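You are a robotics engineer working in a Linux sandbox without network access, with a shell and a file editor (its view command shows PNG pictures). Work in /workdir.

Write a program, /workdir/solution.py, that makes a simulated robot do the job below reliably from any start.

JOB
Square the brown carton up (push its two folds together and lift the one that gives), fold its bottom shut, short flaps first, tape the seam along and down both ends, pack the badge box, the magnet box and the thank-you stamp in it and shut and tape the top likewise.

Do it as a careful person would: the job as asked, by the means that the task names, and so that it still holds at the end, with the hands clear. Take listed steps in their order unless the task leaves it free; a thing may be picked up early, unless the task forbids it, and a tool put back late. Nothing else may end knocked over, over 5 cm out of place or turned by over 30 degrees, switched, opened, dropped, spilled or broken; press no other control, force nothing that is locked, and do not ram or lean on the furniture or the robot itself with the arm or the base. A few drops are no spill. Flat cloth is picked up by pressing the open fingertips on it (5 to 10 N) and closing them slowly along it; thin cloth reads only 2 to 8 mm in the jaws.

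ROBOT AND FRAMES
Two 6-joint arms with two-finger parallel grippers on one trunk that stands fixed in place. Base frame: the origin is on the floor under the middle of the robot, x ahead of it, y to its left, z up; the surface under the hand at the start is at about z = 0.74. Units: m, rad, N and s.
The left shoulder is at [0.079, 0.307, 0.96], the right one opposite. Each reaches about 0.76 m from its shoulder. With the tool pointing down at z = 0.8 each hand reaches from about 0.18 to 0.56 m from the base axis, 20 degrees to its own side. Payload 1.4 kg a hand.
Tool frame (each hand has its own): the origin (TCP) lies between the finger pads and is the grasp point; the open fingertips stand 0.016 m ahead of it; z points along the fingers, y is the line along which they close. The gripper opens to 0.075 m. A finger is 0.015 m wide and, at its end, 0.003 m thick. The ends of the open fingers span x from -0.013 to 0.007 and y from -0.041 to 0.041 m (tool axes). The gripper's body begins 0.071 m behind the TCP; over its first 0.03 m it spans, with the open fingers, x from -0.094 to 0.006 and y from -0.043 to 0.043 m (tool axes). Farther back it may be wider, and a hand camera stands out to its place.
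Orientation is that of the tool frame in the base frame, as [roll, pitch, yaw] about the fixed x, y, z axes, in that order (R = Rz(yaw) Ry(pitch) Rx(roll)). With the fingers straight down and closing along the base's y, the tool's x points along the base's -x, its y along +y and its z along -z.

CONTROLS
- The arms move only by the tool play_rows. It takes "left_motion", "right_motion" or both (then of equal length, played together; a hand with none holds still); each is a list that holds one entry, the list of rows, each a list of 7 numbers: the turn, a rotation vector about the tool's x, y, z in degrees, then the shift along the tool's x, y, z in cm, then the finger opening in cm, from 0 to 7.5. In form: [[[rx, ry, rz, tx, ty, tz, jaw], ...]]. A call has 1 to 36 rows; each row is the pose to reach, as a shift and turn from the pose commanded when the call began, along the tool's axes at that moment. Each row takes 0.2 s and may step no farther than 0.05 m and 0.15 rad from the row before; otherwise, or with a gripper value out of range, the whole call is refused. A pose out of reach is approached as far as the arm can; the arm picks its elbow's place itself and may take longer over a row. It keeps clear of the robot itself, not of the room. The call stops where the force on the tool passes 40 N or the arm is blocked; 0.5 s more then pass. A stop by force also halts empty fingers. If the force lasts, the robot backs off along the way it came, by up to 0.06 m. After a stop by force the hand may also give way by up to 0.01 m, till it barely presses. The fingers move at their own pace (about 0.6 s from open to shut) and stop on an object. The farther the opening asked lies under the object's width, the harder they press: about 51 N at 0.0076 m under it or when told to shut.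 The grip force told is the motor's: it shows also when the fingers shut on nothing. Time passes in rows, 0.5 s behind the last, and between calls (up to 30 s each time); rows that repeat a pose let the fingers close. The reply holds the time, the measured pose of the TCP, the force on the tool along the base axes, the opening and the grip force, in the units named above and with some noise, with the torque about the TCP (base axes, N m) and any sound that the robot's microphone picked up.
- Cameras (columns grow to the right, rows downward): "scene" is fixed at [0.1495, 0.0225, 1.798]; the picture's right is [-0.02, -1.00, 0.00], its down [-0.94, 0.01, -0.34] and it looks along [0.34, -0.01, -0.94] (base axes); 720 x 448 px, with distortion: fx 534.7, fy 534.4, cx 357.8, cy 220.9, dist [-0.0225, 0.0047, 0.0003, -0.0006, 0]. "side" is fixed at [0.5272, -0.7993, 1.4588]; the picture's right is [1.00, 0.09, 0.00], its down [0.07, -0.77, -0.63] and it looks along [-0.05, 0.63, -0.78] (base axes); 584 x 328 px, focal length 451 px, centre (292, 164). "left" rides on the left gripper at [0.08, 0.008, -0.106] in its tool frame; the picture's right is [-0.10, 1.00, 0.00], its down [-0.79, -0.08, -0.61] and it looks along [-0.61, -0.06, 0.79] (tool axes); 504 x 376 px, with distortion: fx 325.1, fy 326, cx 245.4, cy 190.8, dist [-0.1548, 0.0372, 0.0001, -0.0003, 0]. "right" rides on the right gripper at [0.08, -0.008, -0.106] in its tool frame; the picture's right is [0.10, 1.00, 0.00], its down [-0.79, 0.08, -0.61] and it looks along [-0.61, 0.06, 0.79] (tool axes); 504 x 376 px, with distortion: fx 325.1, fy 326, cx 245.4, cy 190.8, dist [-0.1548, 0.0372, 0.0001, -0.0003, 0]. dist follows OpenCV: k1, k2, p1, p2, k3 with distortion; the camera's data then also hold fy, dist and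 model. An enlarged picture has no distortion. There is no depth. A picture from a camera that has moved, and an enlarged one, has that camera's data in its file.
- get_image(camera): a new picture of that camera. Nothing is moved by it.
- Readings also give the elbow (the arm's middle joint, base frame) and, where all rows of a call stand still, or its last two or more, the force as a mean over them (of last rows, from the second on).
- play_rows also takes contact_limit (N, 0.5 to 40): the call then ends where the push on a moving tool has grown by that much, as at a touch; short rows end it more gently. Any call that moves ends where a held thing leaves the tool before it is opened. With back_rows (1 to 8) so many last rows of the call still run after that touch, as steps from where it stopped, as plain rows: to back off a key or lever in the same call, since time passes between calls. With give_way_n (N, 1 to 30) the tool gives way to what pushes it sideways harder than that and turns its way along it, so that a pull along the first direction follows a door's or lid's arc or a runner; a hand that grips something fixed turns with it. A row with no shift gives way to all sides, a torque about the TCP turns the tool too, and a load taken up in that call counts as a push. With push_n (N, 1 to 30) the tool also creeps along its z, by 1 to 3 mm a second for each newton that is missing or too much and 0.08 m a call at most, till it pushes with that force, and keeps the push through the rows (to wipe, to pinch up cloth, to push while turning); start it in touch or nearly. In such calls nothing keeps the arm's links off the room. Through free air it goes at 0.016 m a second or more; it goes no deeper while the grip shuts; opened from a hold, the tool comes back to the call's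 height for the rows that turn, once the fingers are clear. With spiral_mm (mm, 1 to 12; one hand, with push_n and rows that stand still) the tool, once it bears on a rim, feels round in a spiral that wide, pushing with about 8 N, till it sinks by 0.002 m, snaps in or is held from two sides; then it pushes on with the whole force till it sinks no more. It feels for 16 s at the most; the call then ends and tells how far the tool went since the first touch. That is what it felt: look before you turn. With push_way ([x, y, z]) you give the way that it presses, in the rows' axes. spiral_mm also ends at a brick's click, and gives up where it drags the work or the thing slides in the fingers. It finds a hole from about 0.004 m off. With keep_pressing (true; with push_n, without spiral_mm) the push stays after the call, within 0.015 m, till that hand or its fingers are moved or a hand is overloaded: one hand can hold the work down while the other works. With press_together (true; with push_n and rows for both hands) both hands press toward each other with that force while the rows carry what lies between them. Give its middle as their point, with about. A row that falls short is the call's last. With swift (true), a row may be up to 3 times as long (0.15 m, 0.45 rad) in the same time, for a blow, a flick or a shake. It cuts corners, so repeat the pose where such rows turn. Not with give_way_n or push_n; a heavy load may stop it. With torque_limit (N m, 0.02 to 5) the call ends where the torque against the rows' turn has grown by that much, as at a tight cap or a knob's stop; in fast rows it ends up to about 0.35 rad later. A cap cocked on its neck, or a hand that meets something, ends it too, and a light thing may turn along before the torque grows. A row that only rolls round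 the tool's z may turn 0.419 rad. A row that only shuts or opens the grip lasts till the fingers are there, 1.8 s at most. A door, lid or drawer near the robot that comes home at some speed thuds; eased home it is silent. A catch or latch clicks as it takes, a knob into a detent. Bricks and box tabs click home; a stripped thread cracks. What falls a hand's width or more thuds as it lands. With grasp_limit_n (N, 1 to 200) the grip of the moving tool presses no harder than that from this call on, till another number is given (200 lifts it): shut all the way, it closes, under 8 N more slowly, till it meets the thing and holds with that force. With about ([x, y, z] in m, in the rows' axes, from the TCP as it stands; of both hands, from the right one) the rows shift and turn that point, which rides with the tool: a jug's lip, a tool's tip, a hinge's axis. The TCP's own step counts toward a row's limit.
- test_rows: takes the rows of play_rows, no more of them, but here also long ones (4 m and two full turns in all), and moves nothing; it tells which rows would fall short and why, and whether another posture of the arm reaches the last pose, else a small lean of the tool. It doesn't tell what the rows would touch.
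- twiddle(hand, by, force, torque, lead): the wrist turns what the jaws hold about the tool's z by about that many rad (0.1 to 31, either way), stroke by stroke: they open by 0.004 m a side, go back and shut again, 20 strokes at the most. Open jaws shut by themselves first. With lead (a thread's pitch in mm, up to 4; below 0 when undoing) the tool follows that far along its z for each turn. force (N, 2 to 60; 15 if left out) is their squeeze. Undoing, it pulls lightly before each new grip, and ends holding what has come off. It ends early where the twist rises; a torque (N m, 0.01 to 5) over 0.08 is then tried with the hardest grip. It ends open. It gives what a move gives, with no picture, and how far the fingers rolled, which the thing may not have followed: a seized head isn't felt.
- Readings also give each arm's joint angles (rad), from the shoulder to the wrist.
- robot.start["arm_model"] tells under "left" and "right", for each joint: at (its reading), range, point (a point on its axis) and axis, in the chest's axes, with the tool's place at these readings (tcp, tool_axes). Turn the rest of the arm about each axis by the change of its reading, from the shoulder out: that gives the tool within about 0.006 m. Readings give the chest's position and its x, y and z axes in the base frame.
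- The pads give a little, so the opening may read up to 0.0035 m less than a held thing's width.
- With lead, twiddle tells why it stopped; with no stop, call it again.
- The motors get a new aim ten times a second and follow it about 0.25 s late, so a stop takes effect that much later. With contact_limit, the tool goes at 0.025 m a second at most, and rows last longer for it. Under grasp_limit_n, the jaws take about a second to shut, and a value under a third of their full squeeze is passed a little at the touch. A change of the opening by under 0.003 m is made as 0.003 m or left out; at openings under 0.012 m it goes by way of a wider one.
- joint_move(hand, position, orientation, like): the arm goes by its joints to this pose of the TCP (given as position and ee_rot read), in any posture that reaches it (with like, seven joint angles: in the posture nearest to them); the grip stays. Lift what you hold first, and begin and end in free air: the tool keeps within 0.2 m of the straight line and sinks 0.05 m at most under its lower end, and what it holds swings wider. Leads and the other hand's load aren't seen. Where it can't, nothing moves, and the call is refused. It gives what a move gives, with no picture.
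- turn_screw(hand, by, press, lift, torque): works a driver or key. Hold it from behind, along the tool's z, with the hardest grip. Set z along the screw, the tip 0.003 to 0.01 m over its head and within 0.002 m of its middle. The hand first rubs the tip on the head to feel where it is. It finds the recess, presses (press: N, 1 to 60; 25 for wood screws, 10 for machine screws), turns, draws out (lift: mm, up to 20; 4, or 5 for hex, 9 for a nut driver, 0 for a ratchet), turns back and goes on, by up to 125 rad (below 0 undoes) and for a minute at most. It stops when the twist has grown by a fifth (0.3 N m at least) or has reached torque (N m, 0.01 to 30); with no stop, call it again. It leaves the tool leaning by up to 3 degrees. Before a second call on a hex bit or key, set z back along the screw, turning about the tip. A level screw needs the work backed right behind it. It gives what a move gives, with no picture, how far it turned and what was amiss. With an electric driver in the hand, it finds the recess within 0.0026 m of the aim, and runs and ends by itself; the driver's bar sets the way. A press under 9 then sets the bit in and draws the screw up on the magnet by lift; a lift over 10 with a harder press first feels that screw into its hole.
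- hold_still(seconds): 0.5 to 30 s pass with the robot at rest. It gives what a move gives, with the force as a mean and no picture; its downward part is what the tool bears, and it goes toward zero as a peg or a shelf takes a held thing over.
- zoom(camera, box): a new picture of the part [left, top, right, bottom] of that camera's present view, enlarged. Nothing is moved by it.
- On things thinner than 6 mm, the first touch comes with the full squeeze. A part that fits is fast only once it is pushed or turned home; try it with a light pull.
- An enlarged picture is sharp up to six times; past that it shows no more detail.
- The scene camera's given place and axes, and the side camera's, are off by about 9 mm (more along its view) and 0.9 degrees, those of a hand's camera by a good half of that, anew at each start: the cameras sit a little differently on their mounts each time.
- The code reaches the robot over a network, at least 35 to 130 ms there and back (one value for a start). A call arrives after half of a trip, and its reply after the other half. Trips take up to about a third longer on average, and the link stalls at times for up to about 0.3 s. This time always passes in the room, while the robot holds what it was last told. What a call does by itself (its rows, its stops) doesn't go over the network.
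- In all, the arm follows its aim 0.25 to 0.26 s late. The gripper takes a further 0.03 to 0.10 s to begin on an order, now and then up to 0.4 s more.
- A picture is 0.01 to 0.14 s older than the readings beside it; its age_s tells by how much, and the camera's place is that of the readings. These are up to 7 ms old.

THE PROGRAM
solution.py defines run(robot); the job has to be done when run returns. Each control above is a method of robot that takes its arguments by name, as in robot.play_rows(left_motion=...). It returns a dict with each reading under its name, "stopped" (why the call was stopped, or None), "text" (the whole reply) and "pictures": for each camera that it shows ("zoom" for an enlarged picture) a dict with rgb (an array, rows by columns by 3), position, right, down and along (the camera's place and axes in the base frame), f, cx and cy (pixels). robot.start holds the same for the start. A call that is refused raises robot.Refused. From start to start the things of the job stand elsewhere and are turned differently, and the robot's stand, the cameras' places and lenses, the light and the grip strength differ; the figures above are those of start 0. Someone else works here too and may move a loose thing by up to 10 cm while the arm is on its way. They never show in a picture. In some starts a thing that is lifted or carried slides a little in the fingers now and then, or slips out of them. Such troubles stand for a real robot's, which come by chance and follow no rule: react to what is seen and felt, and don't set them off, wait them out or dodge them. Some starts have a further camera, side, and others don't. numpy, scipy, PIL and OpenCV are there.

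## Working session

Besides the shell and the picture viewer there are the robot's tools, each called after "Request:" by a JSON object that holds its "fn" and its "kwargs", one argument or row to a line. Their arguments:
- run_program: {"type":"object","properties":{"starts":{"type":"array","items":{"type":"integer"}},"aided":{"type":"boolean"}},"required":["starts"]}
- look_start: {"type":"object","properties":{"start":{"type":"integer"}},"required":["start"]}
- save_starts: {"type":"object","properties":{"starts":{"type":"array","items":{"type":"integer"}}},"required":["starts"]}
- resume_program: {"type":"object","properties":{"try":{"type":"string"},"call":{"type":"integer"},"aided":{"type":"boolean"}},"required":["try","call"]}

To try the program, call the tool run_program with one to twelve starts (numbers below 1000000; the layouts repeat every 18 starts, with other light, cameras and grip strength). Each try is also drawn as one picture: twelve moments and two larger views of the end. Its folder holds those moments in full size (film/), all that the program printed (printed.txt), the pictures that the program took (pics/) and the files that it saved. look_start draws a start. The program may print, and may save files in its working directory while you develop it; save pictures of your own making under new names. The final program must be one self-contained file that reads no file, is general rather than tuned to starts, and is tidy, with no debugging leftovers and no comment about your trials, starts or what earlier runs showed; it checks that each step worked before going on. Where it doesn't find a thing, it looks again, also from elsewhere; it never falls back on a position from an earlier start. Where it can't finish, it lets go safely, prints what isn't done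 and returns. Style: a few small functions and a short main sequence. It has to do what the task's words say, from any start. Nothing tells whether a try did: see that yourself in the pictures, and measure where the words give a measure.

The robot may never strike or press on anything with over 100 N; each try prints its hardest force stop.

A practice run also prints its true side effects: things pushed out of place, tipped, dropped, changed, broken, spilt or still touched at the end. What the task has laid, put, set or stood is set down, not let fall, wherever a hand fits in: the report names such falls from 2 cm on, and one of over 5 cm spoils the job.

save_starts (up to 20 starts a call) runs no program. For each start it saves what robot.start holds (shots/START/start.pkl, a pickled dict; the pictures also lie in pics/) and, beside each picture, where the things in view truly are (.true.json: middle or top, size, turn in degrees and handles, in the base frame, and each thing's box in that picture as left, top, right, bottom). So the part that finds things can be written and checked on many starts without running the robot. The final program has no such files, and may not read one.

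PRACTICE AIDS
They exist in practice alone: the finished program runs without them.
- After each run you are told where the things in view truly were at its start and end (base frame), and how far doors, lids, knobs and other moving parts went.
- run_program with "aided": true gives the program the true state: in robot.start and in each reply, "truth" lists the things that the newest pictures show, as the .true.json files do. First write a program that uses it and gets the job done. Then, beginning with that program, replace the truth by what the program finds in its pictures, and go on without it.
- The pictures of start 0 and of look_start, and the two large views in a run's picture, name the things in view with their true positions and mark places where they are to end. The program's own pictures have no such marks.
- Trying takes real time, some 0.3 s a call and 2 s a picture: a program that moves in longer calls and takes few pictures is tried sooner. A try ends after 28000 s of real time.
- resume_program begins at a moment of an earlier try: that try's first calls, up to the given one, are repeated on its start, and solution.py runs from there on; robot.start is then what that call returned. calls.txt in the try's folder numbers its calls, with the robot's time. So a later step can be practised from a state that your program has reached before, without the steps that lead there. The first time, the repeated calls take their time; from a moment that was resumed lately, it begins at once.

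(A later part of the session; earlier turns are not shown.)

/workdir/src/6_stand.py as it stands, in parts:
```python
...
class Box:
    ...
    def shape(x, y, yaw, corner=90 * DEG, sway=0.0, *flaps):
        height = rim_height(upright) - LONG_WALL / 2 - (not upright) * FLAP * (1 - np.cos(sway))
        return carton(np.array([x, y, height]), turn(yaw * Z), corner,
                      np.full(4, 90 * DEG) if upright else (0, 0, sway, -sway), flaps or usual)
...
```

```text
truly, at the start (base frame, m): badge box middle [0.318, 0.043, 0.755], turned 7.0 degrees; brown carton inside top [0.403, -0.206, 0.818], turned -91.0 degrees; magnet box middle [0.606, -0.003, 0.757], turned 60.0 degrees; thank-you stamp middle [0.43, -0.009, 0.752], turned -129.0 degrees; brown carton back bottom flap middle [0.356, -0.356, 0.751], turned to 0.0 degrees (shut 90.0, open 0.0); brown carton front bottom flap middle [0.358, -0.206, 0.742], turned to 0.0 degrees (shut 90.0, open 0.0); brown carton back wall middle [0.445, -0.357, 0.751], turned to 178.0 degrees (shut 90.0, open 0.0); brown carton left bottom flap middle [0.363, -0.171, 0.748], turned to 0.0 degrees (shut 90.0, open 0.0); brown carton left wall middle [0.448, -0.172, 0.748], turned to 2.0 degrees (shut 90.0, open 0.0); brown carton back top flap middle [0.534, -0.358, 0.751], turned to 0.0 degrees (shut 90.0, open 0.0); brown carton front top flap middle [0.536, -0.208, 0.742], turned to 0.0 degrees (shut 90.0, open 0.0); brown carton left top flap middle [0.533, -0.173, 0.748], turned to 0.0 degrees (shut 90.0, open 0.0); teal tape gun middle [0.487, -0.532, 0.769], turned -9.0 degrees
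truly, at the end (base frame, m): brown carton middle [0.348, 0.027, 0.792], turned 20.0 degrees; badge box middle [0.372, -0.016, 0.76], turned 21.0 degrees; brown carton inside top [0.374, -0.045, 0.748], turned 20.0 degrees; magnet box middle [0.392, -0.071, 0.765], turned 20.0 degrees; thank-you stamp middle [0.372, -0.015, 0.788], turned -160.0 degrees; brown carton left top flap middle [0.307, -0.067, 0.834], turned to 97.5 degrees (shut 90.0, open 0.0); brown carton back top flap middle [0.393, -0.079, 0.843], turned to 90.5 degrees (shut 90.0, open 0.0); brown carton back wall middle [0.406, -0.115, 0.792], turned to 92.6 degrees (shut 90.0, open 0.0); brown carton left wall middle [0.271, -0.082, 0.792], turned to 87.4 degrees (shut 90.0, open 0.0); teal tape gun middle [0.481, -0.527, 0.769], turned -8.0 degrees; brown carton front top flap middle [0.361, -0.009, 0.843], turned to 90.5 degrees (shut 90.0, open 0.0); brown carton left bottom flap middle [0.307, -0.067, 0.745], turned to 89.7 degrees (shut 90.0, open 0.0)
truly, parts that move: brown carton back bottom flap turns from 90 (shut) to 0 (open) degrees: 0 at the start, -21.6 to 90.5 on the way, 90 at the end; brown carton front bottom flap turns from 90 (shut) to 0 (open) degrees: 0 at the start, -1.5 to 90.5 on the way, 90 at the end; brown carton back wall turns from 90 (shut) to 0 (open) degrees: 178 at the start, 45 to 178 on the way, 92.6 at the end; brown carton left bottom flap turns from 90 (shut) to 0 (open) degrees: 0 at the start, 0 to 169.1 on the way, 89.7 at the end; brown carton left wall turns from 90 (shut) to 0 (open) degrees: 2 at the start, 2 to 135 on the way, 87.4 at the end; brown carton back top flap turns from 90 (shut) to 0 (open) degrees: 0 at the start, -1 to 90.6 on the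 way, 90.5 at the end; brown carton front top flap turns from 90 (shut) to 0 (open) degrees: 0 at the start, -1.2 to 90.5 on the way, 90.5 at the end; brown carton left top flap turns from 90 (shut) to 0 (open) degrees: 0 at the start, 0 to 166.2 on the way, 97.5 at the end
The carton is packed and taped shut.

start 55: the program ran to its end; ended at 1121 s after 721 calls; force stops 1, the hardest at 40 N; side effects: none; picture: runs/114_start55/film.png
truly, at the start (base frame, m): brown carton middle [0.357, -0.127, 0.742], turned -89.0 degrees; badge box middle [0.262, 0.081, 0.755], turned 151.0 degrees; brown carton inside top [0.312, -0.127, 0.818], turned -89.0 degrees; magnet box middle [0.373, 0.115, 0.757], turned -135.0 degrees; thank-you stamp middle [0.578, -0.041, 0.752], turned -154.0 degrees; brown carton left bottom flap middle [0.271, -0.092, 0.748], turned to 0.0 degrees (shut 90.0, open 0.0); brown carton front bottom flap middle [0.268, -0.128, 0.742], turned to 0.0 degrees (shut 90.0, open 0.0); brown carton left wall middle [0.356, -0.092, 0.748], turned to 2.0 degrees (shut 90.0, open 0.0); brown carton back bottom flap middle [0.269, -0.277, 0.751], turned to 0.0 degrees (shut 90.0, open 0.0); brown carton back wall middle [0.358, -0.277, 0.751], turned to 178.0 degrees (shut 90.0, open 0.0); brown carton left top flap middle [0.441, -0.091, 0.748], turned to 0.0 degrees (shut 90.0, open 0.0); brown carton front top flap middle [0.445, -0.126, 0.742], turned to 0.0 degrees (shut 90.0, open 0.0); brown carton right wall middle [0.358, -0.312, 0.744], turned to 2.0 degrees (shut 90.0, open 0.0); brown carton back top flap middle [0.447, -0.276, 0.751], turned to 0.0 degrees (shut 90.0, open 0.0)
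truly, at the end (base frame, m): brown carton middle [0.355, 0.033, 0.792], turned 17.0 degrees; badge box middle [0.381, -0.009, 0.761], turned -160.0 degrees; brown carton inside top [0.378, -0.04, 0.748], turned 17.0 degrees; magnet box middle [0.402, -0.066, 0.763], turned -162.0 degrees; thank-you stamp middle [0.379, -0.015, 0.788], turned -162.0 degrees; brown carton back top flap middle [0.396, -0.075, 0.843], turned to 90.4 degrees (shut 90.0, open 0.0); brown carton left top flap middle [0.31, -0.06, 0.836], turned to 94.7 degrees (shut 90.0, open 0.0); brown carton back wall middle [0.407, -0.112, 0.792], turned to 92.6 degrees (shut 90.0, open 0.0); brown carton left wall middle [0.275, -0.073, 0.792], turned to 87.4 degrees (shut 90.0, open 0.0); teal tape gun middle [0.483, -0.603, 0.769], turned 20.0 degrees; brown carton front top flap middle [0.367, -0.003, 0.843], turned to 90.4 degrees (shut 90.0, open 0.0)
truly, parts that move: brown carton left bottom flap turns from 90 (shut) to 0 (open) degrees: 0 at the start, 0 to 164.6 on the way, 90.8 at the end; brown carton front bottom flap turns from 90 (shut) to 0 (open) degrees: 0 at the start, -1.5 to 90.4 on the way, 90 at the end; brown carton left wall turns from 90 (shut) to 0 (open) degrees: 2 at the start, 2 to 135 on the way, 87.4 at the end; brown carton back bottom flap turns from 90 (shut) to 0 (open) degrees: 0 at the start, -24.1 to 90.4 on the way, 90 at the end; brown carton back wall turns from 90 (shut) to 0 (open) degrees: 178 at the start, 45 to 178 on the way, 92.6 at the end; brown carton left top flap turns from 90 (shut) to 0 (open) degrees: 0 at the start, 0 to 168.4 on the way, 94.7 at the end; brown carton front top flap turns from 90 (shut) to 0 (open) degrees: 0 at the start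, -0.9 to 90.4 on the way, 90.4 at the end; brown carton right wall turns from 90 (shut) to 0 (open) degrees: 2 at the start, 2 to 135 on the way, 87.4 at the end
square: stopped in row 4 (left hand): the force on the tool passed its limit at 40 N (the readings are from after the stop); the commanded pose is now the measured one
tape: the roller does not bear on the carton
tape: the roller does not bear on the carton
The carton is packed and taped shut.

start 56: the program ran to its end; ended at 793 s after 498 calls; force stops 0; side effects: none; picture: runs/114_start56/film.png
truly, at the start (base frame, m): brown carton middle [0.365, -0.061, 0.742], turned -92.0 degrees; badge box middle [0.228, 0.263, 0.755], turned -136.0 degrees; brown carton inside top [0.321, -0.06, 0.818], turned -92.0 degrees; magnet box middle [0.398, 0.149, 0.757], turned -85.0 degrees; thank-you stamp middle [0.436, 0.236, 0.752], turned -2.0 degrees; brown carton left bottom flap middle [0.282, -0.023, 0.748], turned to 0.0 degrees (shut 90.0, open 0.0); brown carton front bottom flap middle [0.276, -0.058, 0.742], turned to 0.0 degrees (shut 90.0, open 0.0); brown carton left wall middle [0.366, -0.026, 0.748], turned to 2.0 degrees (shut 90.0, open 0.0); brown carton back bottom flap middle [0.271, -0.208, 0.751], turned to 0.0 degrees (shut 90.0, open 0.0); brown carton left top flap middle [0.451, -0.029, 0.748], turned to 0.0 degrees (shut 90.0, open 0.0); brown carton back wall middle [0.36, -0.211, 0.751], turned to 178.0 degrees (shut 90.0, open 0.0); brown carton front top flap middle [0.454, -0.065, 0.742], turned to 0.0 degrees (shut 90.0, open 0.0); brown carton right bottom flap middle [0.273, -0.243, 0.744], turned to -0.0 degrees (shut 90.0, open 0.0); brown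 carton right wall middle [0.358, -0.246, 0.744], turned to 2.0 degrees (shut 90.0, open 0.0); brown carton back top flap middle [0.448, -0.214, 0.751], turned to 0.0 degrees (shut 90.0, open 0.0); brown carton right top flap middle [0.443, -0.249, 0.744], turned to -0.0 degrees (shut 90.0, open 0.0)
truly, at the end (base frame, m): brown carton middle [0.352, 0.026, 0.792], turned 20.0 degrees; brown carton inside top [0.378, -0.046, 0.748], turned 20.0 degrees; magnet box middle [0.399, -0.072, 0.763], turned 21.0 degrees; thank-you stamp middle [0.375, -0.022, 0.788], turned 20.0 degrees; teal tape gun middle [0.444, -0.497, 0.769], turned 14.0 degrees; brown carton left top flap middle [0.311, -0.069, 0.835], turned to 96.3 degrees (shut 90.0, open 0.0); brown carton back top flap middle [0.397, -0.08, 0.843], turned to 90.6 degrees (shut 90.0, open 0.0); brown carton left wall middle [0.275, -0.083, 0.792], turned to 87.4 degrees (shut 90.0, open 0.0); brown carton back wall middle [0.41, -0.116, 0.792], turned to 92.6 degrees (shut 90.0, open 0.0); brown carton front top flap middle [0.364, -0.01, 0.843], turned to 90.5 degrees (shut 90.0, open 0.0); brown carton left bottom flap middle [0.311, -0.069, 0.748], turned to 94.2 degrees (shut 90.0, open 0.0)
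truly, parts that move: brown carton left bottom flap turns from 90 (shut) to 0 (open) degrees: 0 at the start, 0 to 166.9 on the way, 94.2 at the end; brown carton front bottom flap turns from 90 (shut) to 0 (open) degrees: 0 at the start, -1.4 to 90.6 on the way, 90 at the end; brown carton left wall turns from 90 (shut) to 0 (open) degrees: 2 at the start, 2 to 135 on the way, 87.4 at the end; brown carton back bottom flap turns from 90 (shut) to 0 (open) degrees: 0 at the start, -22 to 90.6 on the way, 90 at the end; brown carton left top flap turns from 90 (shut) to 0 (open) degrees: 0 at the start, 0 to 166.2 on the way, 96.3 at the end; brown carton back wall turns from 90 (shut) to 0 (open) degrees: 178 at the start, 45 to 178 on the way, 92.6 at the end; brown carton front top flap turns from 90 (shut) to 0 (open) degrees: 0 at the start, -1.1 to 90.5 on the way, 90.5 at the end; brown carton right bottom flap turns from 90 (shut) to 0 (open) degrees: -0 at the start, -0 to 168.5 on the way, 89.7 at the end
The carton is packed and taped shut.

start 57: the program ran to its end; ended at 870 s after 535 calls; force stops 0; side effects: none; picture: runs/114_start57/film.png
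truly, at the start (base frame, m): badge box middle [0.222, -0.019, 0.755], turned 176.0 degrees; brown carton inside top [0.354, -0.199, 0.818], turned -87.0 degrees; magnet box middle [0.536, -0.042, 0.757], turned -45.0 degrees; thank-you stamp middle [0.417, 0.077, 0.752], turned -50.0 degrees; brown carton back bottom flap middle [0.318, -0.351, 0.751], turned to 0.0 degrees (shut 90.0, open 0.0); brown carton back wall middle [0.407, -0.346, 0.751], turned to 178.0 degrees (shut 90.0, open 0.0); brown carton front bottom flap middle [0.309, -0.202, 0.742], turned to 0.0 degrees (shut 90.0, open 0.0); brown carton left bottom flap middle [0.311, -0.166, 0.748], turned to 0.0 degrees (shut 90.0, open 0.0); brown carton left wall middle [0.396, -0.161, 0.748], turned to 2.0 degrees (shut 90.0, open 0.0); brown carton back top flap middle [0.496, -0.341, 0.751], turned to 0.0 degrees (shut 90.0, open 0.0); brown carton front top flap middle [0.487, -0.191, 0.742], turned to 0.0 degrees (shut 90.0, open 0.0); brown carton left top flap middle [0.481, -0.156, 0.748], turned to 0.0 degrees (shut 90.0, open 0.0); teal tape gun middle [0.329, -0.584, 0.769], turned 15.0 degrees; leaflet middle [0.642, -0.381, 0.873], turned -87.0 degrees
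truly, at the end (base frame, m): brown carton middle [0.349, 0.029, 0.792], turned 19.0 degrees; badge box middle [0.373, -0.017, 0.76], turned -160.0 degrees; brown carton inside top [0.375, -0.044, 0.748], turned 19.0 degrees; magnet box middle [0.395, -0.069, 0.763], turned 20.0 degrees; thank-you stamp middle [0.374, -0.012, 0.788], turned 19.0 degrees; teal tape gun middle [0.326, -0.589, 0.769], turned 14.0 degrees; brown carton left top flap middle [0.307, -0.066, 0.834], turned to 97.8 degrees (shut 90.0, open 0.0); brown carton back top flap middle [0.393, -0.078, 0.843], turned to 90.5 degrees (shut 90.0, open 0.0); brown carton back wall middle [0.406, -0.114, 0.792], turned to 92.6 degrees (shut 90.0, open 0.0); brown carton left wall middle [0.272, -0.08, 0.792], turned to 87.4 degrees (shut 90.0, open 0.0); leaflet middle [0.642, -0.381, 0.873], turned -87.0 degrees; brown carton front top flap middle [0.362, -0.007, 0.843], turned to 90.5 degrees (shut 90.0, open 0.0)
truly, parts that move: brown carton back bottom flap turns from 90 (shut) to 0 (open) degrees: 0 at the start, -22.2 to 90.5 on the way, 90 at the end; brown carton back wall turns from 90 (shut) to 0 (open) degrees: 178 at the start, 45 to 178 on the way, 92.6 at the end; brown carton front bottom flap turns from 90 (shut) to 0 (open) degrees: 0 at the start, -1.5 to 90.5 on the way, 90 at the end; brown carton left bottom flap turns from 90 (shut) to 0 (open) degrees: 0 at the start, 0 to 170.5 on the way, 92.4 at the end; brown carton left wall turns from 90 (shut) to 0 (open) degrees: 2 at the start, 2 to 135 on the way, 87.4 at the end; brown carton back top flap turns from 90 (shut) to 0 (open) degrees: 0 at the start, -0.6 to 90.5 on the way, 90.5 at the end; brown carton front top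 flap turns from 90 (shut) to 0 (open) degrees: 0 at the start, -1 to 90.5 on the way, 90.5 at the end; brown carton left top flap turns from 90 (shut) to 0 (open) degrees: 0 at the start, 0 to 167.7 on the way, 97.8 at the end
clear_table: the badge box is not in the fingers
The carton is packed and taped shut.

start 58: the program ran to its end; ended at 1034 s after 658 calls; force stops 0; side effects: none; picture: runs/114_start58/film.png
truly, at the start (base frame, m): brown carton middle [0.392, -0.045, 0.742], turned -72.0 degrees; badge box middle [0.528, 0.114, 0.755], turned -4.0 degrees; brown carton inside top [0.35, -0.058, 0.818], turned -72.0 degrees; magnet box middle [0.347, 0.152, 0.757], turned -2.0 degrees; thank-you stamp middle [0.393, 0.279, 0.752], turned 84.0 degrees; brown carton left bottom flap middle [0.3, -0.037, 0.748], turned to 0.0 degrees (shut 90.0, open 0.0); brown carton front bottom flap middle [0.307, -0.072, 0.742], turned to 0.0 degrees (shut 90.0, open 0.0); brown carton left wall middle [0.381, -0.011, 0.748], turned to 2.0 degrees (shut 90.0, open 0.0); brown carton back bottom flap middle [0.353, -0.215, 0.751], turned to 0.0 degrees (shut 90.0, open 0.0); brown carton back wall middle [0.438, -0.188, 0.751], turned to 178.0 degrees (shut 90.0, open 0.0); brown carton left top flap middle [0.462, 0.015, 0.748], turned to 0.0 degrees (shut 90.0, open 0.0); brown carton right bottom flap middle [0.368, -0.247, 0.744], turned to -0.0 degrees (shut 90.0, open 0.0); brown carton front top flap middle [0.477, -0.018, 0.742], turned to 0.0 degrees (shut 90.0, open 0.0); brown carton back top flap middle [0.522, -0.16, 0.751], turned to 0.0 degrees (shut 90.0, open 0.0); teal tape gun middle [0.397, -0.436, 0.769], turned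 2.0 degrees
truly, at the end (base frame, m): brown carton middle [0.368, 0.023, 0.792], turned 20.0 degrees; badge box middle [0.391, -0.019, 0.76], turned 23.0 degrees; brown carton inside top [0.394, -0.049, 0.748], turned 20.0 degrees; magnet box middle [0.415, -0.075, 0.763], turned 21.0 degrees; thank-you stamp middle [0.397, -0.024, 0.788], turned 21.0 degrees; teal tape gun middle [0.41, -0.449, 0.769], turned 4.0 degrees; brown carton left top flap middle [0.327, -0.072, 0.837], turned to 93.7 degrees (shut 90.0, open 0.0); brown carton back top flap middle [0.413, -0.083, 0.843], turned to 90.5 degrees (shut 90.0, open 0.0); brown carton left wall middle [0.292, -0.086, 0.792], turned to 87.4 degrees (shut 90.0, open 0.0); brown carton back wall middle [0.426, -0.119, 0.792], turned to 92.6 degrees (shut 90.0, open 0.0); brown carton front top flap middle [0.381, -0.013, 0.843], turned to 90.4 degrees (shut 90.0, open 0.0); brown carton left bottom flap middle [0.327, -0.072, 0.749], turned to 94.5 degrees (shut 90.0, open 0.0)
truly, parts that move: brown carton left bottom flap turns from 90 (shut) to 0 (open) degrees: 0 at the start, 0 to 165.7 on the way, 94.5 at the end; brown carton front bottom flap turns from 90 (shut) to 0 (open) degrees: 0 at the start, 0 to 90.6 on the way, 90 at the end; brown carton left wall turns from 90 (shut) to 0 (open) degrees: 2 at the start, 2 to 135 on the way, 87.4 at the end; brown carton back bottom flap turns from 90 (shut) to 0 (open) degrees: 0 at the start, -22.5 to 90.6 on the way, 90 at the end; brown carton back wall turns from 90 (shut) to 0 (open) degrees: 178 at the start, 45 to 178 on the way, 92.6 at the end; brown carton left top flap turns from 90 (shut) to 0 (open) degrees: 0 at the start, 0 to 164 on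 the way, 93.7 at the end; brown carton right bottom flap turns from 90 (shut) to 0 (open) degrees: -0 at the start, -0.1 to 168.1 on the way, 89.7 at the end; brown carton front top flap turns from 90 (shut) to 0 (open) degrees: 0 at the start, -0.8 to 90.4 on the way, 90.4 at the end
square: the folds did not give
tape: stopped in row 5 (right hand): the held thing left the tool; the commanded pose is now the measured one
The carton is packed and taped shut.

start 59: the program ran to its end; ended at 1244 s after 766 calls; force stops 1, the hardest at 40 N; side effects: none; picture: runs/114_start59/film.png
truly, at the start (base frame, m): badge box middle [0.568, 0.063, 0.755], turned -179.0 degrees; brown carton inside top [0.39, -0.209, 0.818], turned -117.0 degrees; magnet box middle [0.428, 0.013, 0.757], turned 23.0 degrees; thank-you stamp middle [0.595, -0.097, 0.752], turned -149.0 degrees; brown carton back bottom flap middle [0.283, -0.323, 0.751], turned to 0.0 degrees (shut 90.0, open 0.0); brown carton back wall middle [0.362, -0.363, 0.751], turned to 178.0 degrees (shut 90.0, open 0.0); brown carton right wall middle [0.346, -0.395, 0.744], turned to 2.0 degrees (shut 90.0, open 0.0); brown carton front bottom flap middle [0.35, -0.189, 0.742], turned to 0.0 degrees (shut 90.0, open 0.0); brown carton left bottom flap middle [0.37, -0.16, 0.748], turned to 0.0 degrees (shut 90.0, open 0.0); brown carton left wall middle [0.446, -0.198, 0.748], turned to 2.0 degrees (shut 90.0, open 0.0); brown carton back top flap middle [0.441, -0.403, 0.751], turned to 0.0 degrees (shut 90.0, open 0.0); brown carton front top flap middle [0.509, -0.27, 0.742], turned to 0.0 degrees (shut 90.0, open 0.0); brown carton left top flap middle [0.521, -0.237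, 0.748], turned to 0.0 degrees (shut 90.0, open 0.0)
truly, at the end (base frame, m): brown carton middle [0.369, 0.036, 0.792], turned 19.0 degrees; badge box middle [0.39, -0.007, 0.76], turned -157.0 degrees; magnet box middle [0.415, -0.062, 0.763], turned 20.0 degrees; thank-you stamp middle [0.397, -0.008, 0.788], turned -160.0 degrees; brown carton left top flap middle [0.327, -0.059, 0.834], turned to 98.3 degrees (shut 90.0, open 0.0); brown carton back top flap middle [0.413, -0.071, 0.843], turned to 90.5 degrees (shut 90.0, open 0.0); brown carton left wall middle [0.292, -0.073, 0.792], turned to 87.5 degrees (shut 90.0, open 0.0); brown carton back wall middle [0.425, -0.107, 0.792], turned to 92.5 degrees (shut 90.0, open 0.0); brown carton front top flap middle [0.381, 0.0, 0.843], turned to 90.5 degrees (shut 90.0, open 0.0)
truly, parts that move: brown carton back bottom flap turns from 90 (shut) to 0 (open) degrees: 0 at the start, -21.5 to 90.6 on the way, 90 at the end; brown carton back wall turns from 90 (shut) to 0 (open) degrees: 178 at the start, 45 to 178 on the way, 92.5 at the end; brown carton right wall turns from 90 (shut) to 0 (open) degrees: 2 at the start, 2 to 135 on the way, 87.5 at the end; brown carton front bottom flap turns from 90 (shut) to 0 (open) degrees: 0 at the start, -1.2 to 90.5 on the way, 90 at the end; brown carton left bottom flap turns from 90 (shut) to 0 (open) degrees: 0 at the start, 0 to 168 on the way, 93.1 at the end; brown carton left wall turns from 90 (shut) to 0 (open) degrees: 2 at the start, 2 to 135 on the way, 87.5 at the end; brown carton back top flap turns from 90 (shut) to 0 (open) degrees: 0 at the start, -2.1 to 90.6 on the way, 90.5 at the end; brown carton front top flap turns from 90 (shut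) to 0 (open) degrees: 0 at the start, -1 to 90.5 on the way, 90.5 at the end
clear_table: the thank-you stamp is not in the fingers
clear_table: the thank-you stamp is not in the fingers
clear_table: the thank-you stamp is not in the fingers
square: stopped in row 4 (left hand): the force on the tool passed its limit at 40 N (the readings are from after the stop); the commanded pose is now the measured one
pack: the thank-you stamp is not in the fingers
tape: right hand out of reach, approached as far as the arm can
tape: stopped in row 7 (right hand): the held thing left the tool; the commanded pose is now the measured one
The carton is packed and taped shut.
```

View /workdir/runs/114_start51/film.png

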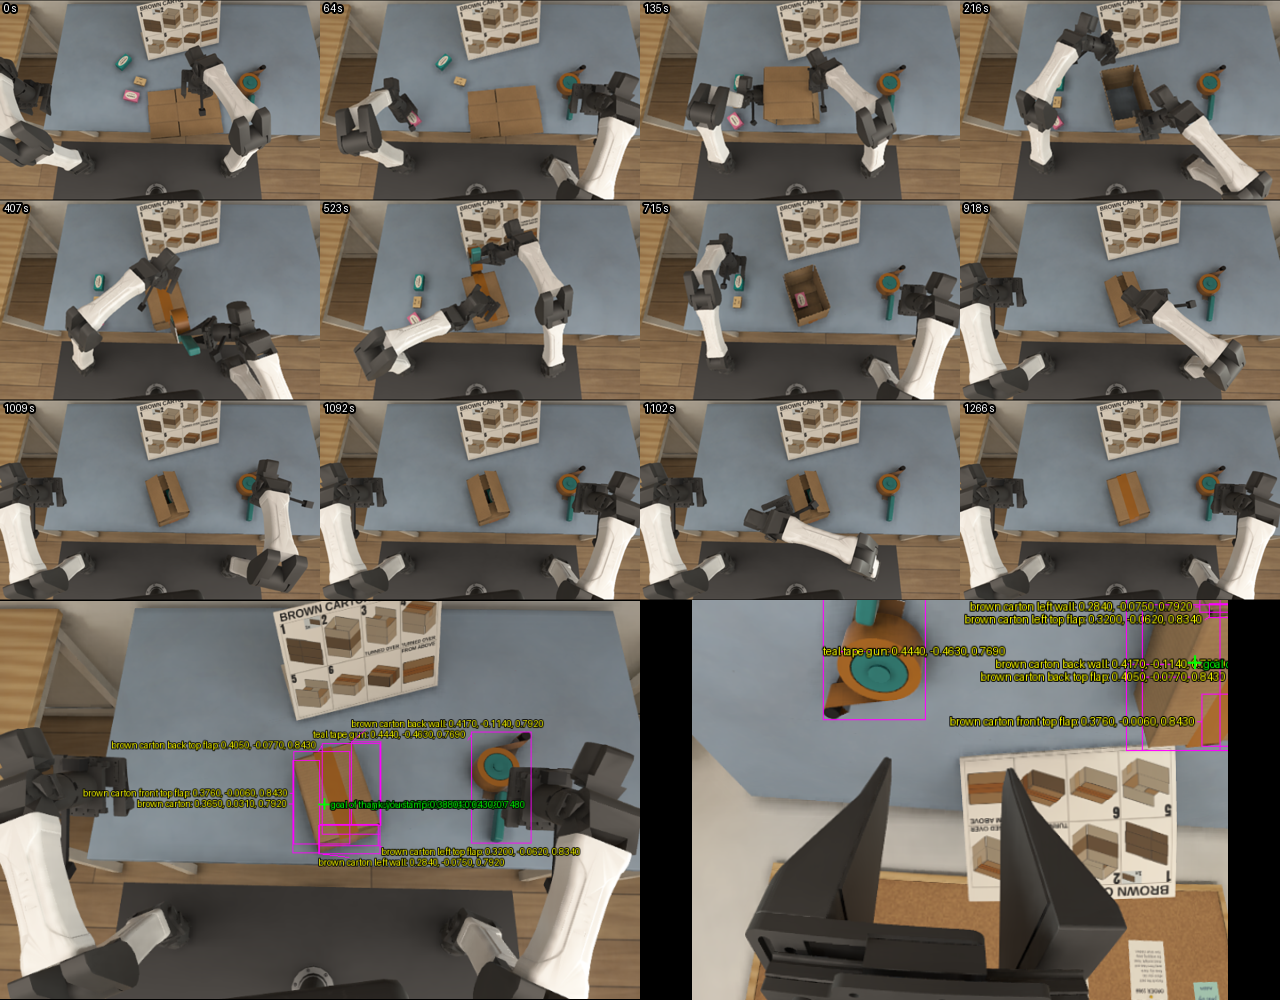

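```bash
cd /workdir && ls runs/114_start51 && ls runs/114_start51/film && ls runs/114_start51/pics | wc -l && head -5 runs/114_start51/calls.txt && cat runs/114_start51/printed.txt
```

```text
calls.txt
film
film.png
pics
printed.txt
solution.py
00_0s.png
01_64s.png
02_135s.png
03_216s.png
04_407s.png
05_523s.png
06_715s.png
07_918s.png
08_1009s.png
09_1092s.png
10_1102s.png
11_1266s.png
280
1 1.1 s joint_move
2 2.3 s joint_move
3 2.4 s get_image
4 2.5 s zoom
5 4.8 s joint_move
tape: the roller does not bear on the carton
tape: stopped in row 14 (right hand): the arm was blocked; the commanded pose is now the measured one
tape: the roller does not follow the carton
tape: the roller does not follow the carton
tape: the roller does not follow the carton
The carton is packed and taped shut.
```

```bash
cd /workdir && ls runs/114_start48/pics | tail -12; cat > dev/ends.py <<'EOF'
#!/usr/bin/env python3
"""sheet of the check_tape pictures: ends.py RUN start..."""
import sys,glob,re,cv2,numpy as np
run=sys.argv[1]; rows=[]
for s in sys.argv[2:]:
    fs=sorted(glob.glob(f'runs/{run}_start{s}/pics/*.png'),key=lambda f:int(f.split('/')[-1].split('_')[0])); k=[f.split('_')[-1][:-4] for f in fs]
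    idx=[i for i in range(len(k)-3) if k[i:i+4]==['zoom','zoom','left','right']]
    row=[]
    for i in (idx[0],idx[-1]) if idx else ():
        for j in (1,2,3):
            im=cv2.imread(fs[i+j]); im=cv2.resize(im,(260,260) if j==1 else (330,260),interpolation=cv2.INTER_AREA)
            cv2.putText(im,f"{s} #{fs[i+j].split('/')[-1][:3]} n{len(idx)}",(3,14),0,0.45,(0,255,255),1); row.append(im)
    rows.append(np.hstack(row))
cv2.imwrite('v/m.png',np.vstack(rows))
EOF
chmod +x dev/ends.py; dev/ends.py 114 48 49 50 51 && cp v/m.png v/e1.png; dev/ends.py 114 52 53 54 55 && cp v/m.png v/e2.png;  dev/ends.py 114 56 57 58 59 && cp v/m.png v/e3.png
```

```text
519_zoom.json
519_zoom.png
533_zoom.json
533_zoom.png
562_zoom.json
562_zoom.png
563_zoom.json
563_zoom.png
565_left.json
565_left.png
566_right.json
566_right.png
```

View /workdir/v/e1.png

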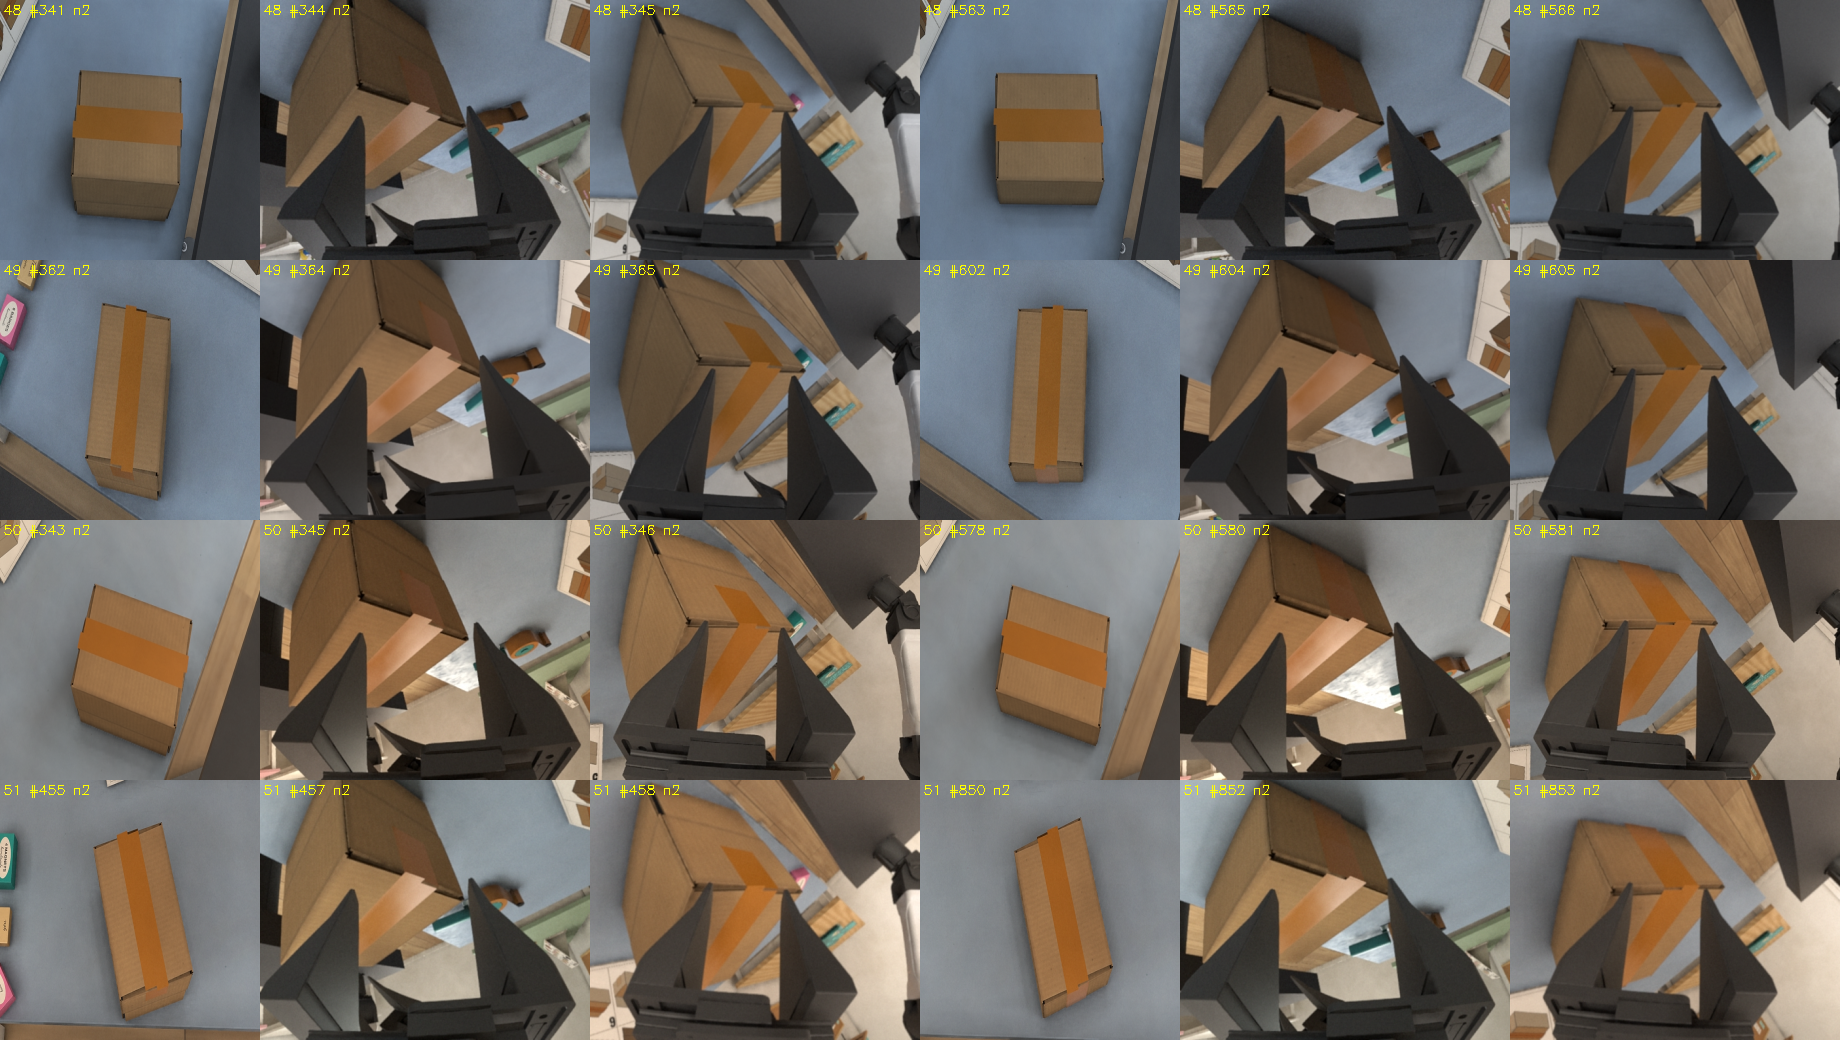

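View /workdir/v/e2.png

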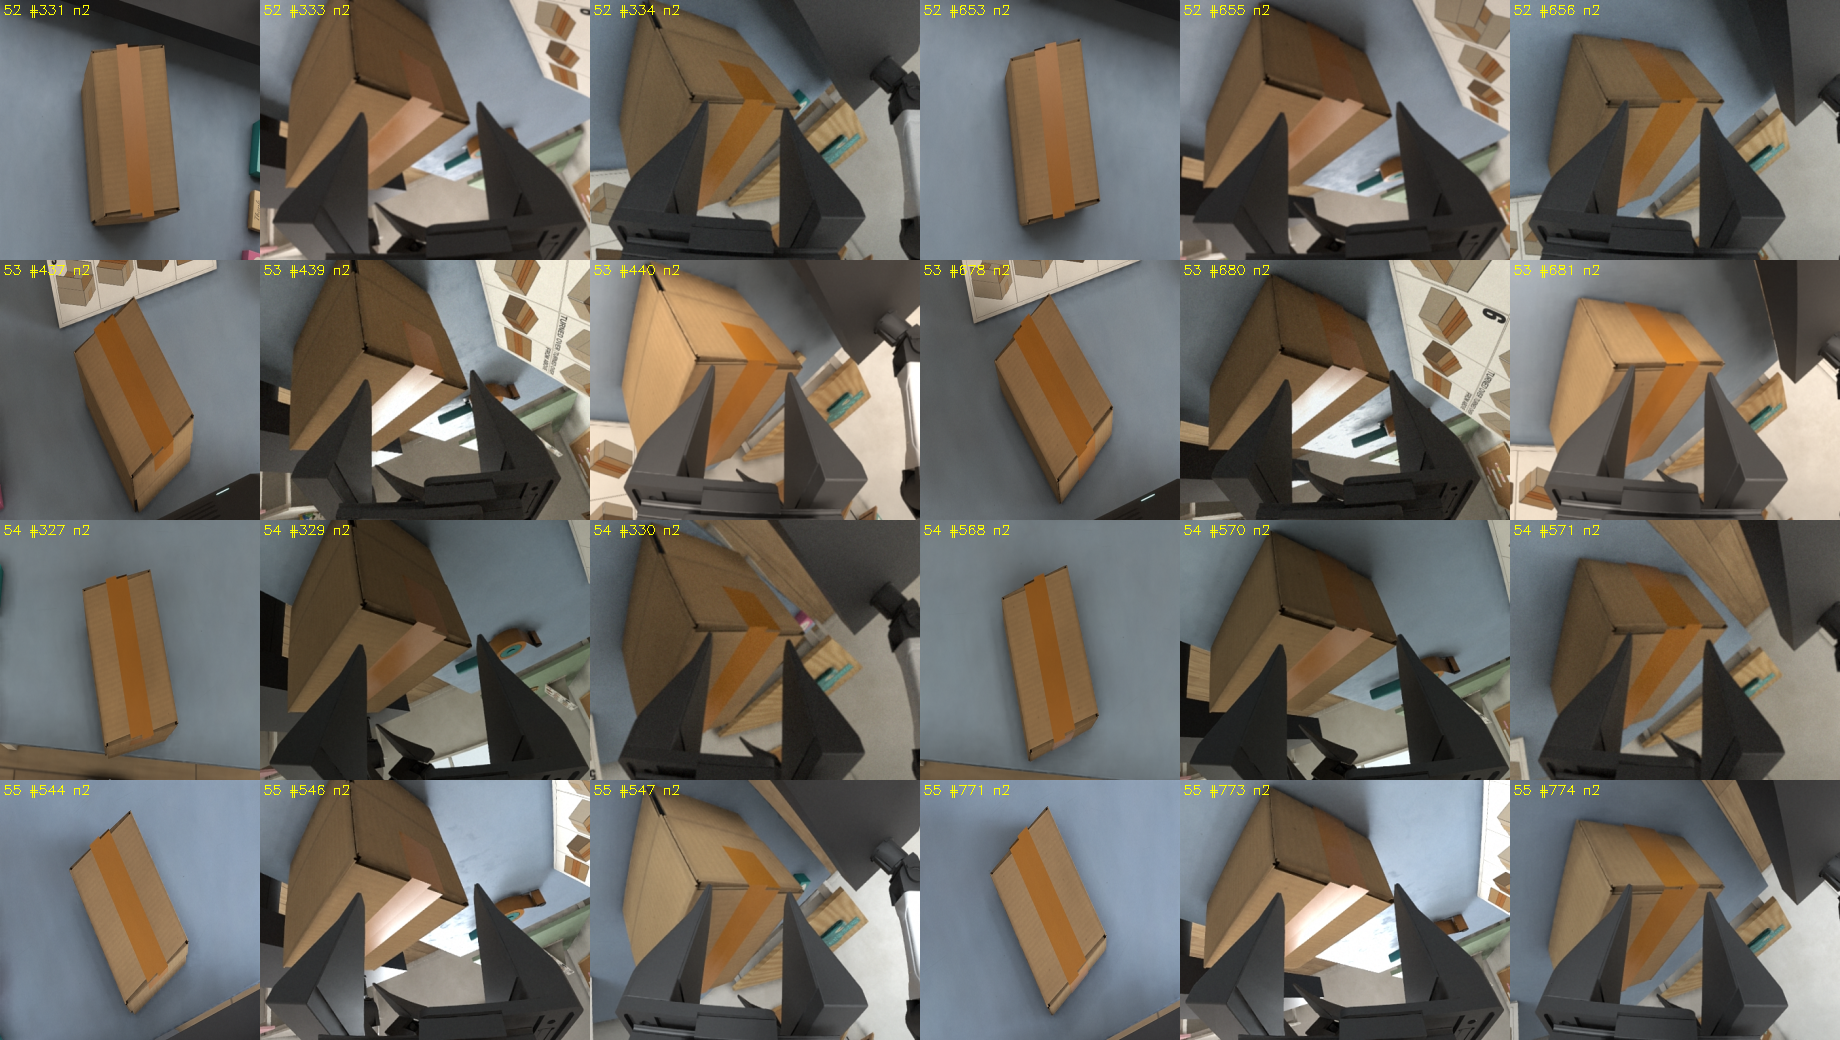

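View /workdir/v/e3.png

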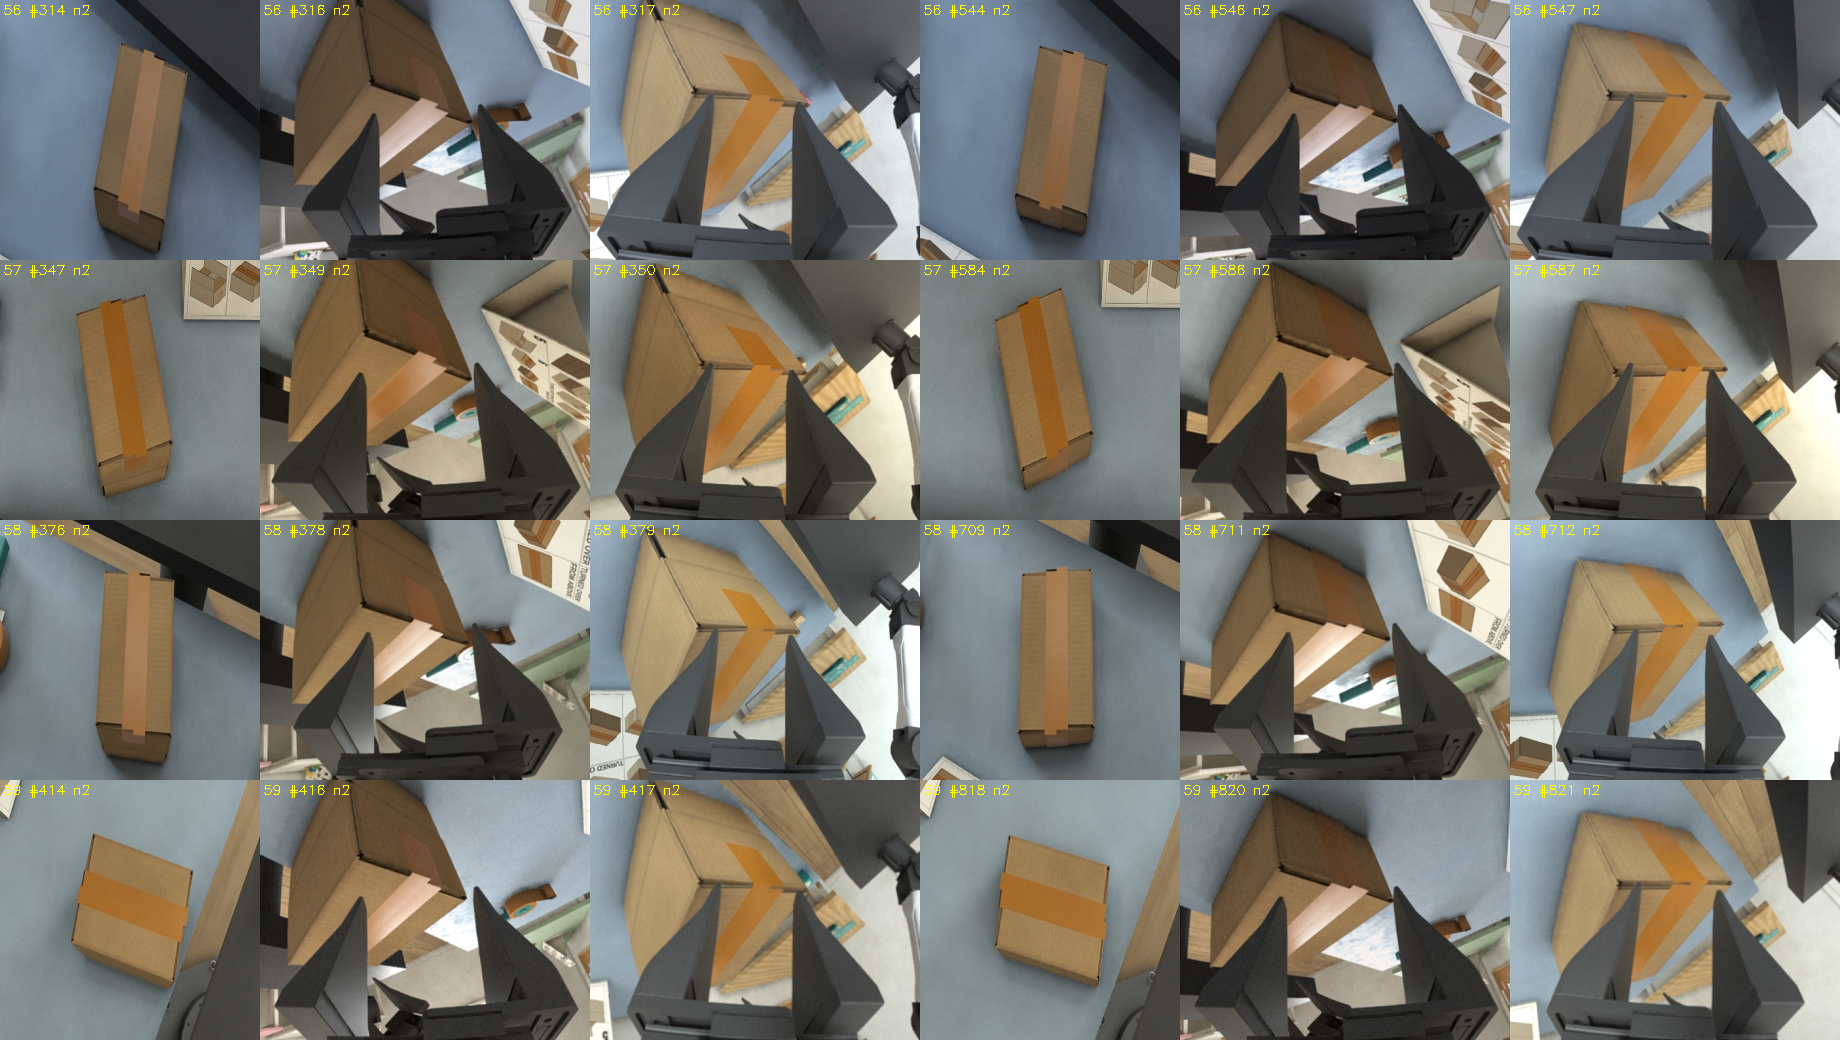

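```bash
cd /workdir && cat > dev/packed.py <<'EOF'
#!/usr/bin/env python3
"""sheet of the zoom after the last item went in: packed.py RUN start..."""
import sys,glob,cv2,numpy as np
run=sys.argv[1]; ims=[]
for s in sys.argv[2:]:
    fs=sorted(glob.glob(f'runs/{run}_start{s}/pics/*.png'),key=lambda f:int(f.split('/')[-1].split('_')[0])); k=[f.split('_')[-1][:-4] for f in fs]
    first=[i for i in range(len(k)-3) if k[i:i+4]==['zoom','zoom','left','right']][0]+3
    second=[i for i in range(len(k)-3) if k[i:i+4]==['zoom','zoom','left','right']][-1]
    last=[i for i in range(first+1,second) if k[i]=='left'][-1]
    z=[i for i in range(last,second) if k[i]=='zoom'][1]
    im=cv2.imread(fs[z]); h,w=im.shape[:2]; im=cv2.resize(im[h//8:-h//8,w//8:-w//8],(330,330),interpolation=cv2.INTER_AREA); im=np.clip(255*(im/255.)**0.7,0,255).astype(np.uint8)
    cv2.putText(im,f"{s} #{fs[z].split('/')[-1][:3]}",(3,14),0,0.45,(0,255,255),1); ims.append(im)
while len(ims)%4: ims.append(0*ims[0])
cv2.imwrite('v/m.png',np.vstack([np.hstack(ims[i:i+4]) for i in range(0,len(ims),4)]))
EOF
chmod +x dev/packed.py; dev/packed.py 114 $(seq 48 59)
```

```text
(no output)
```

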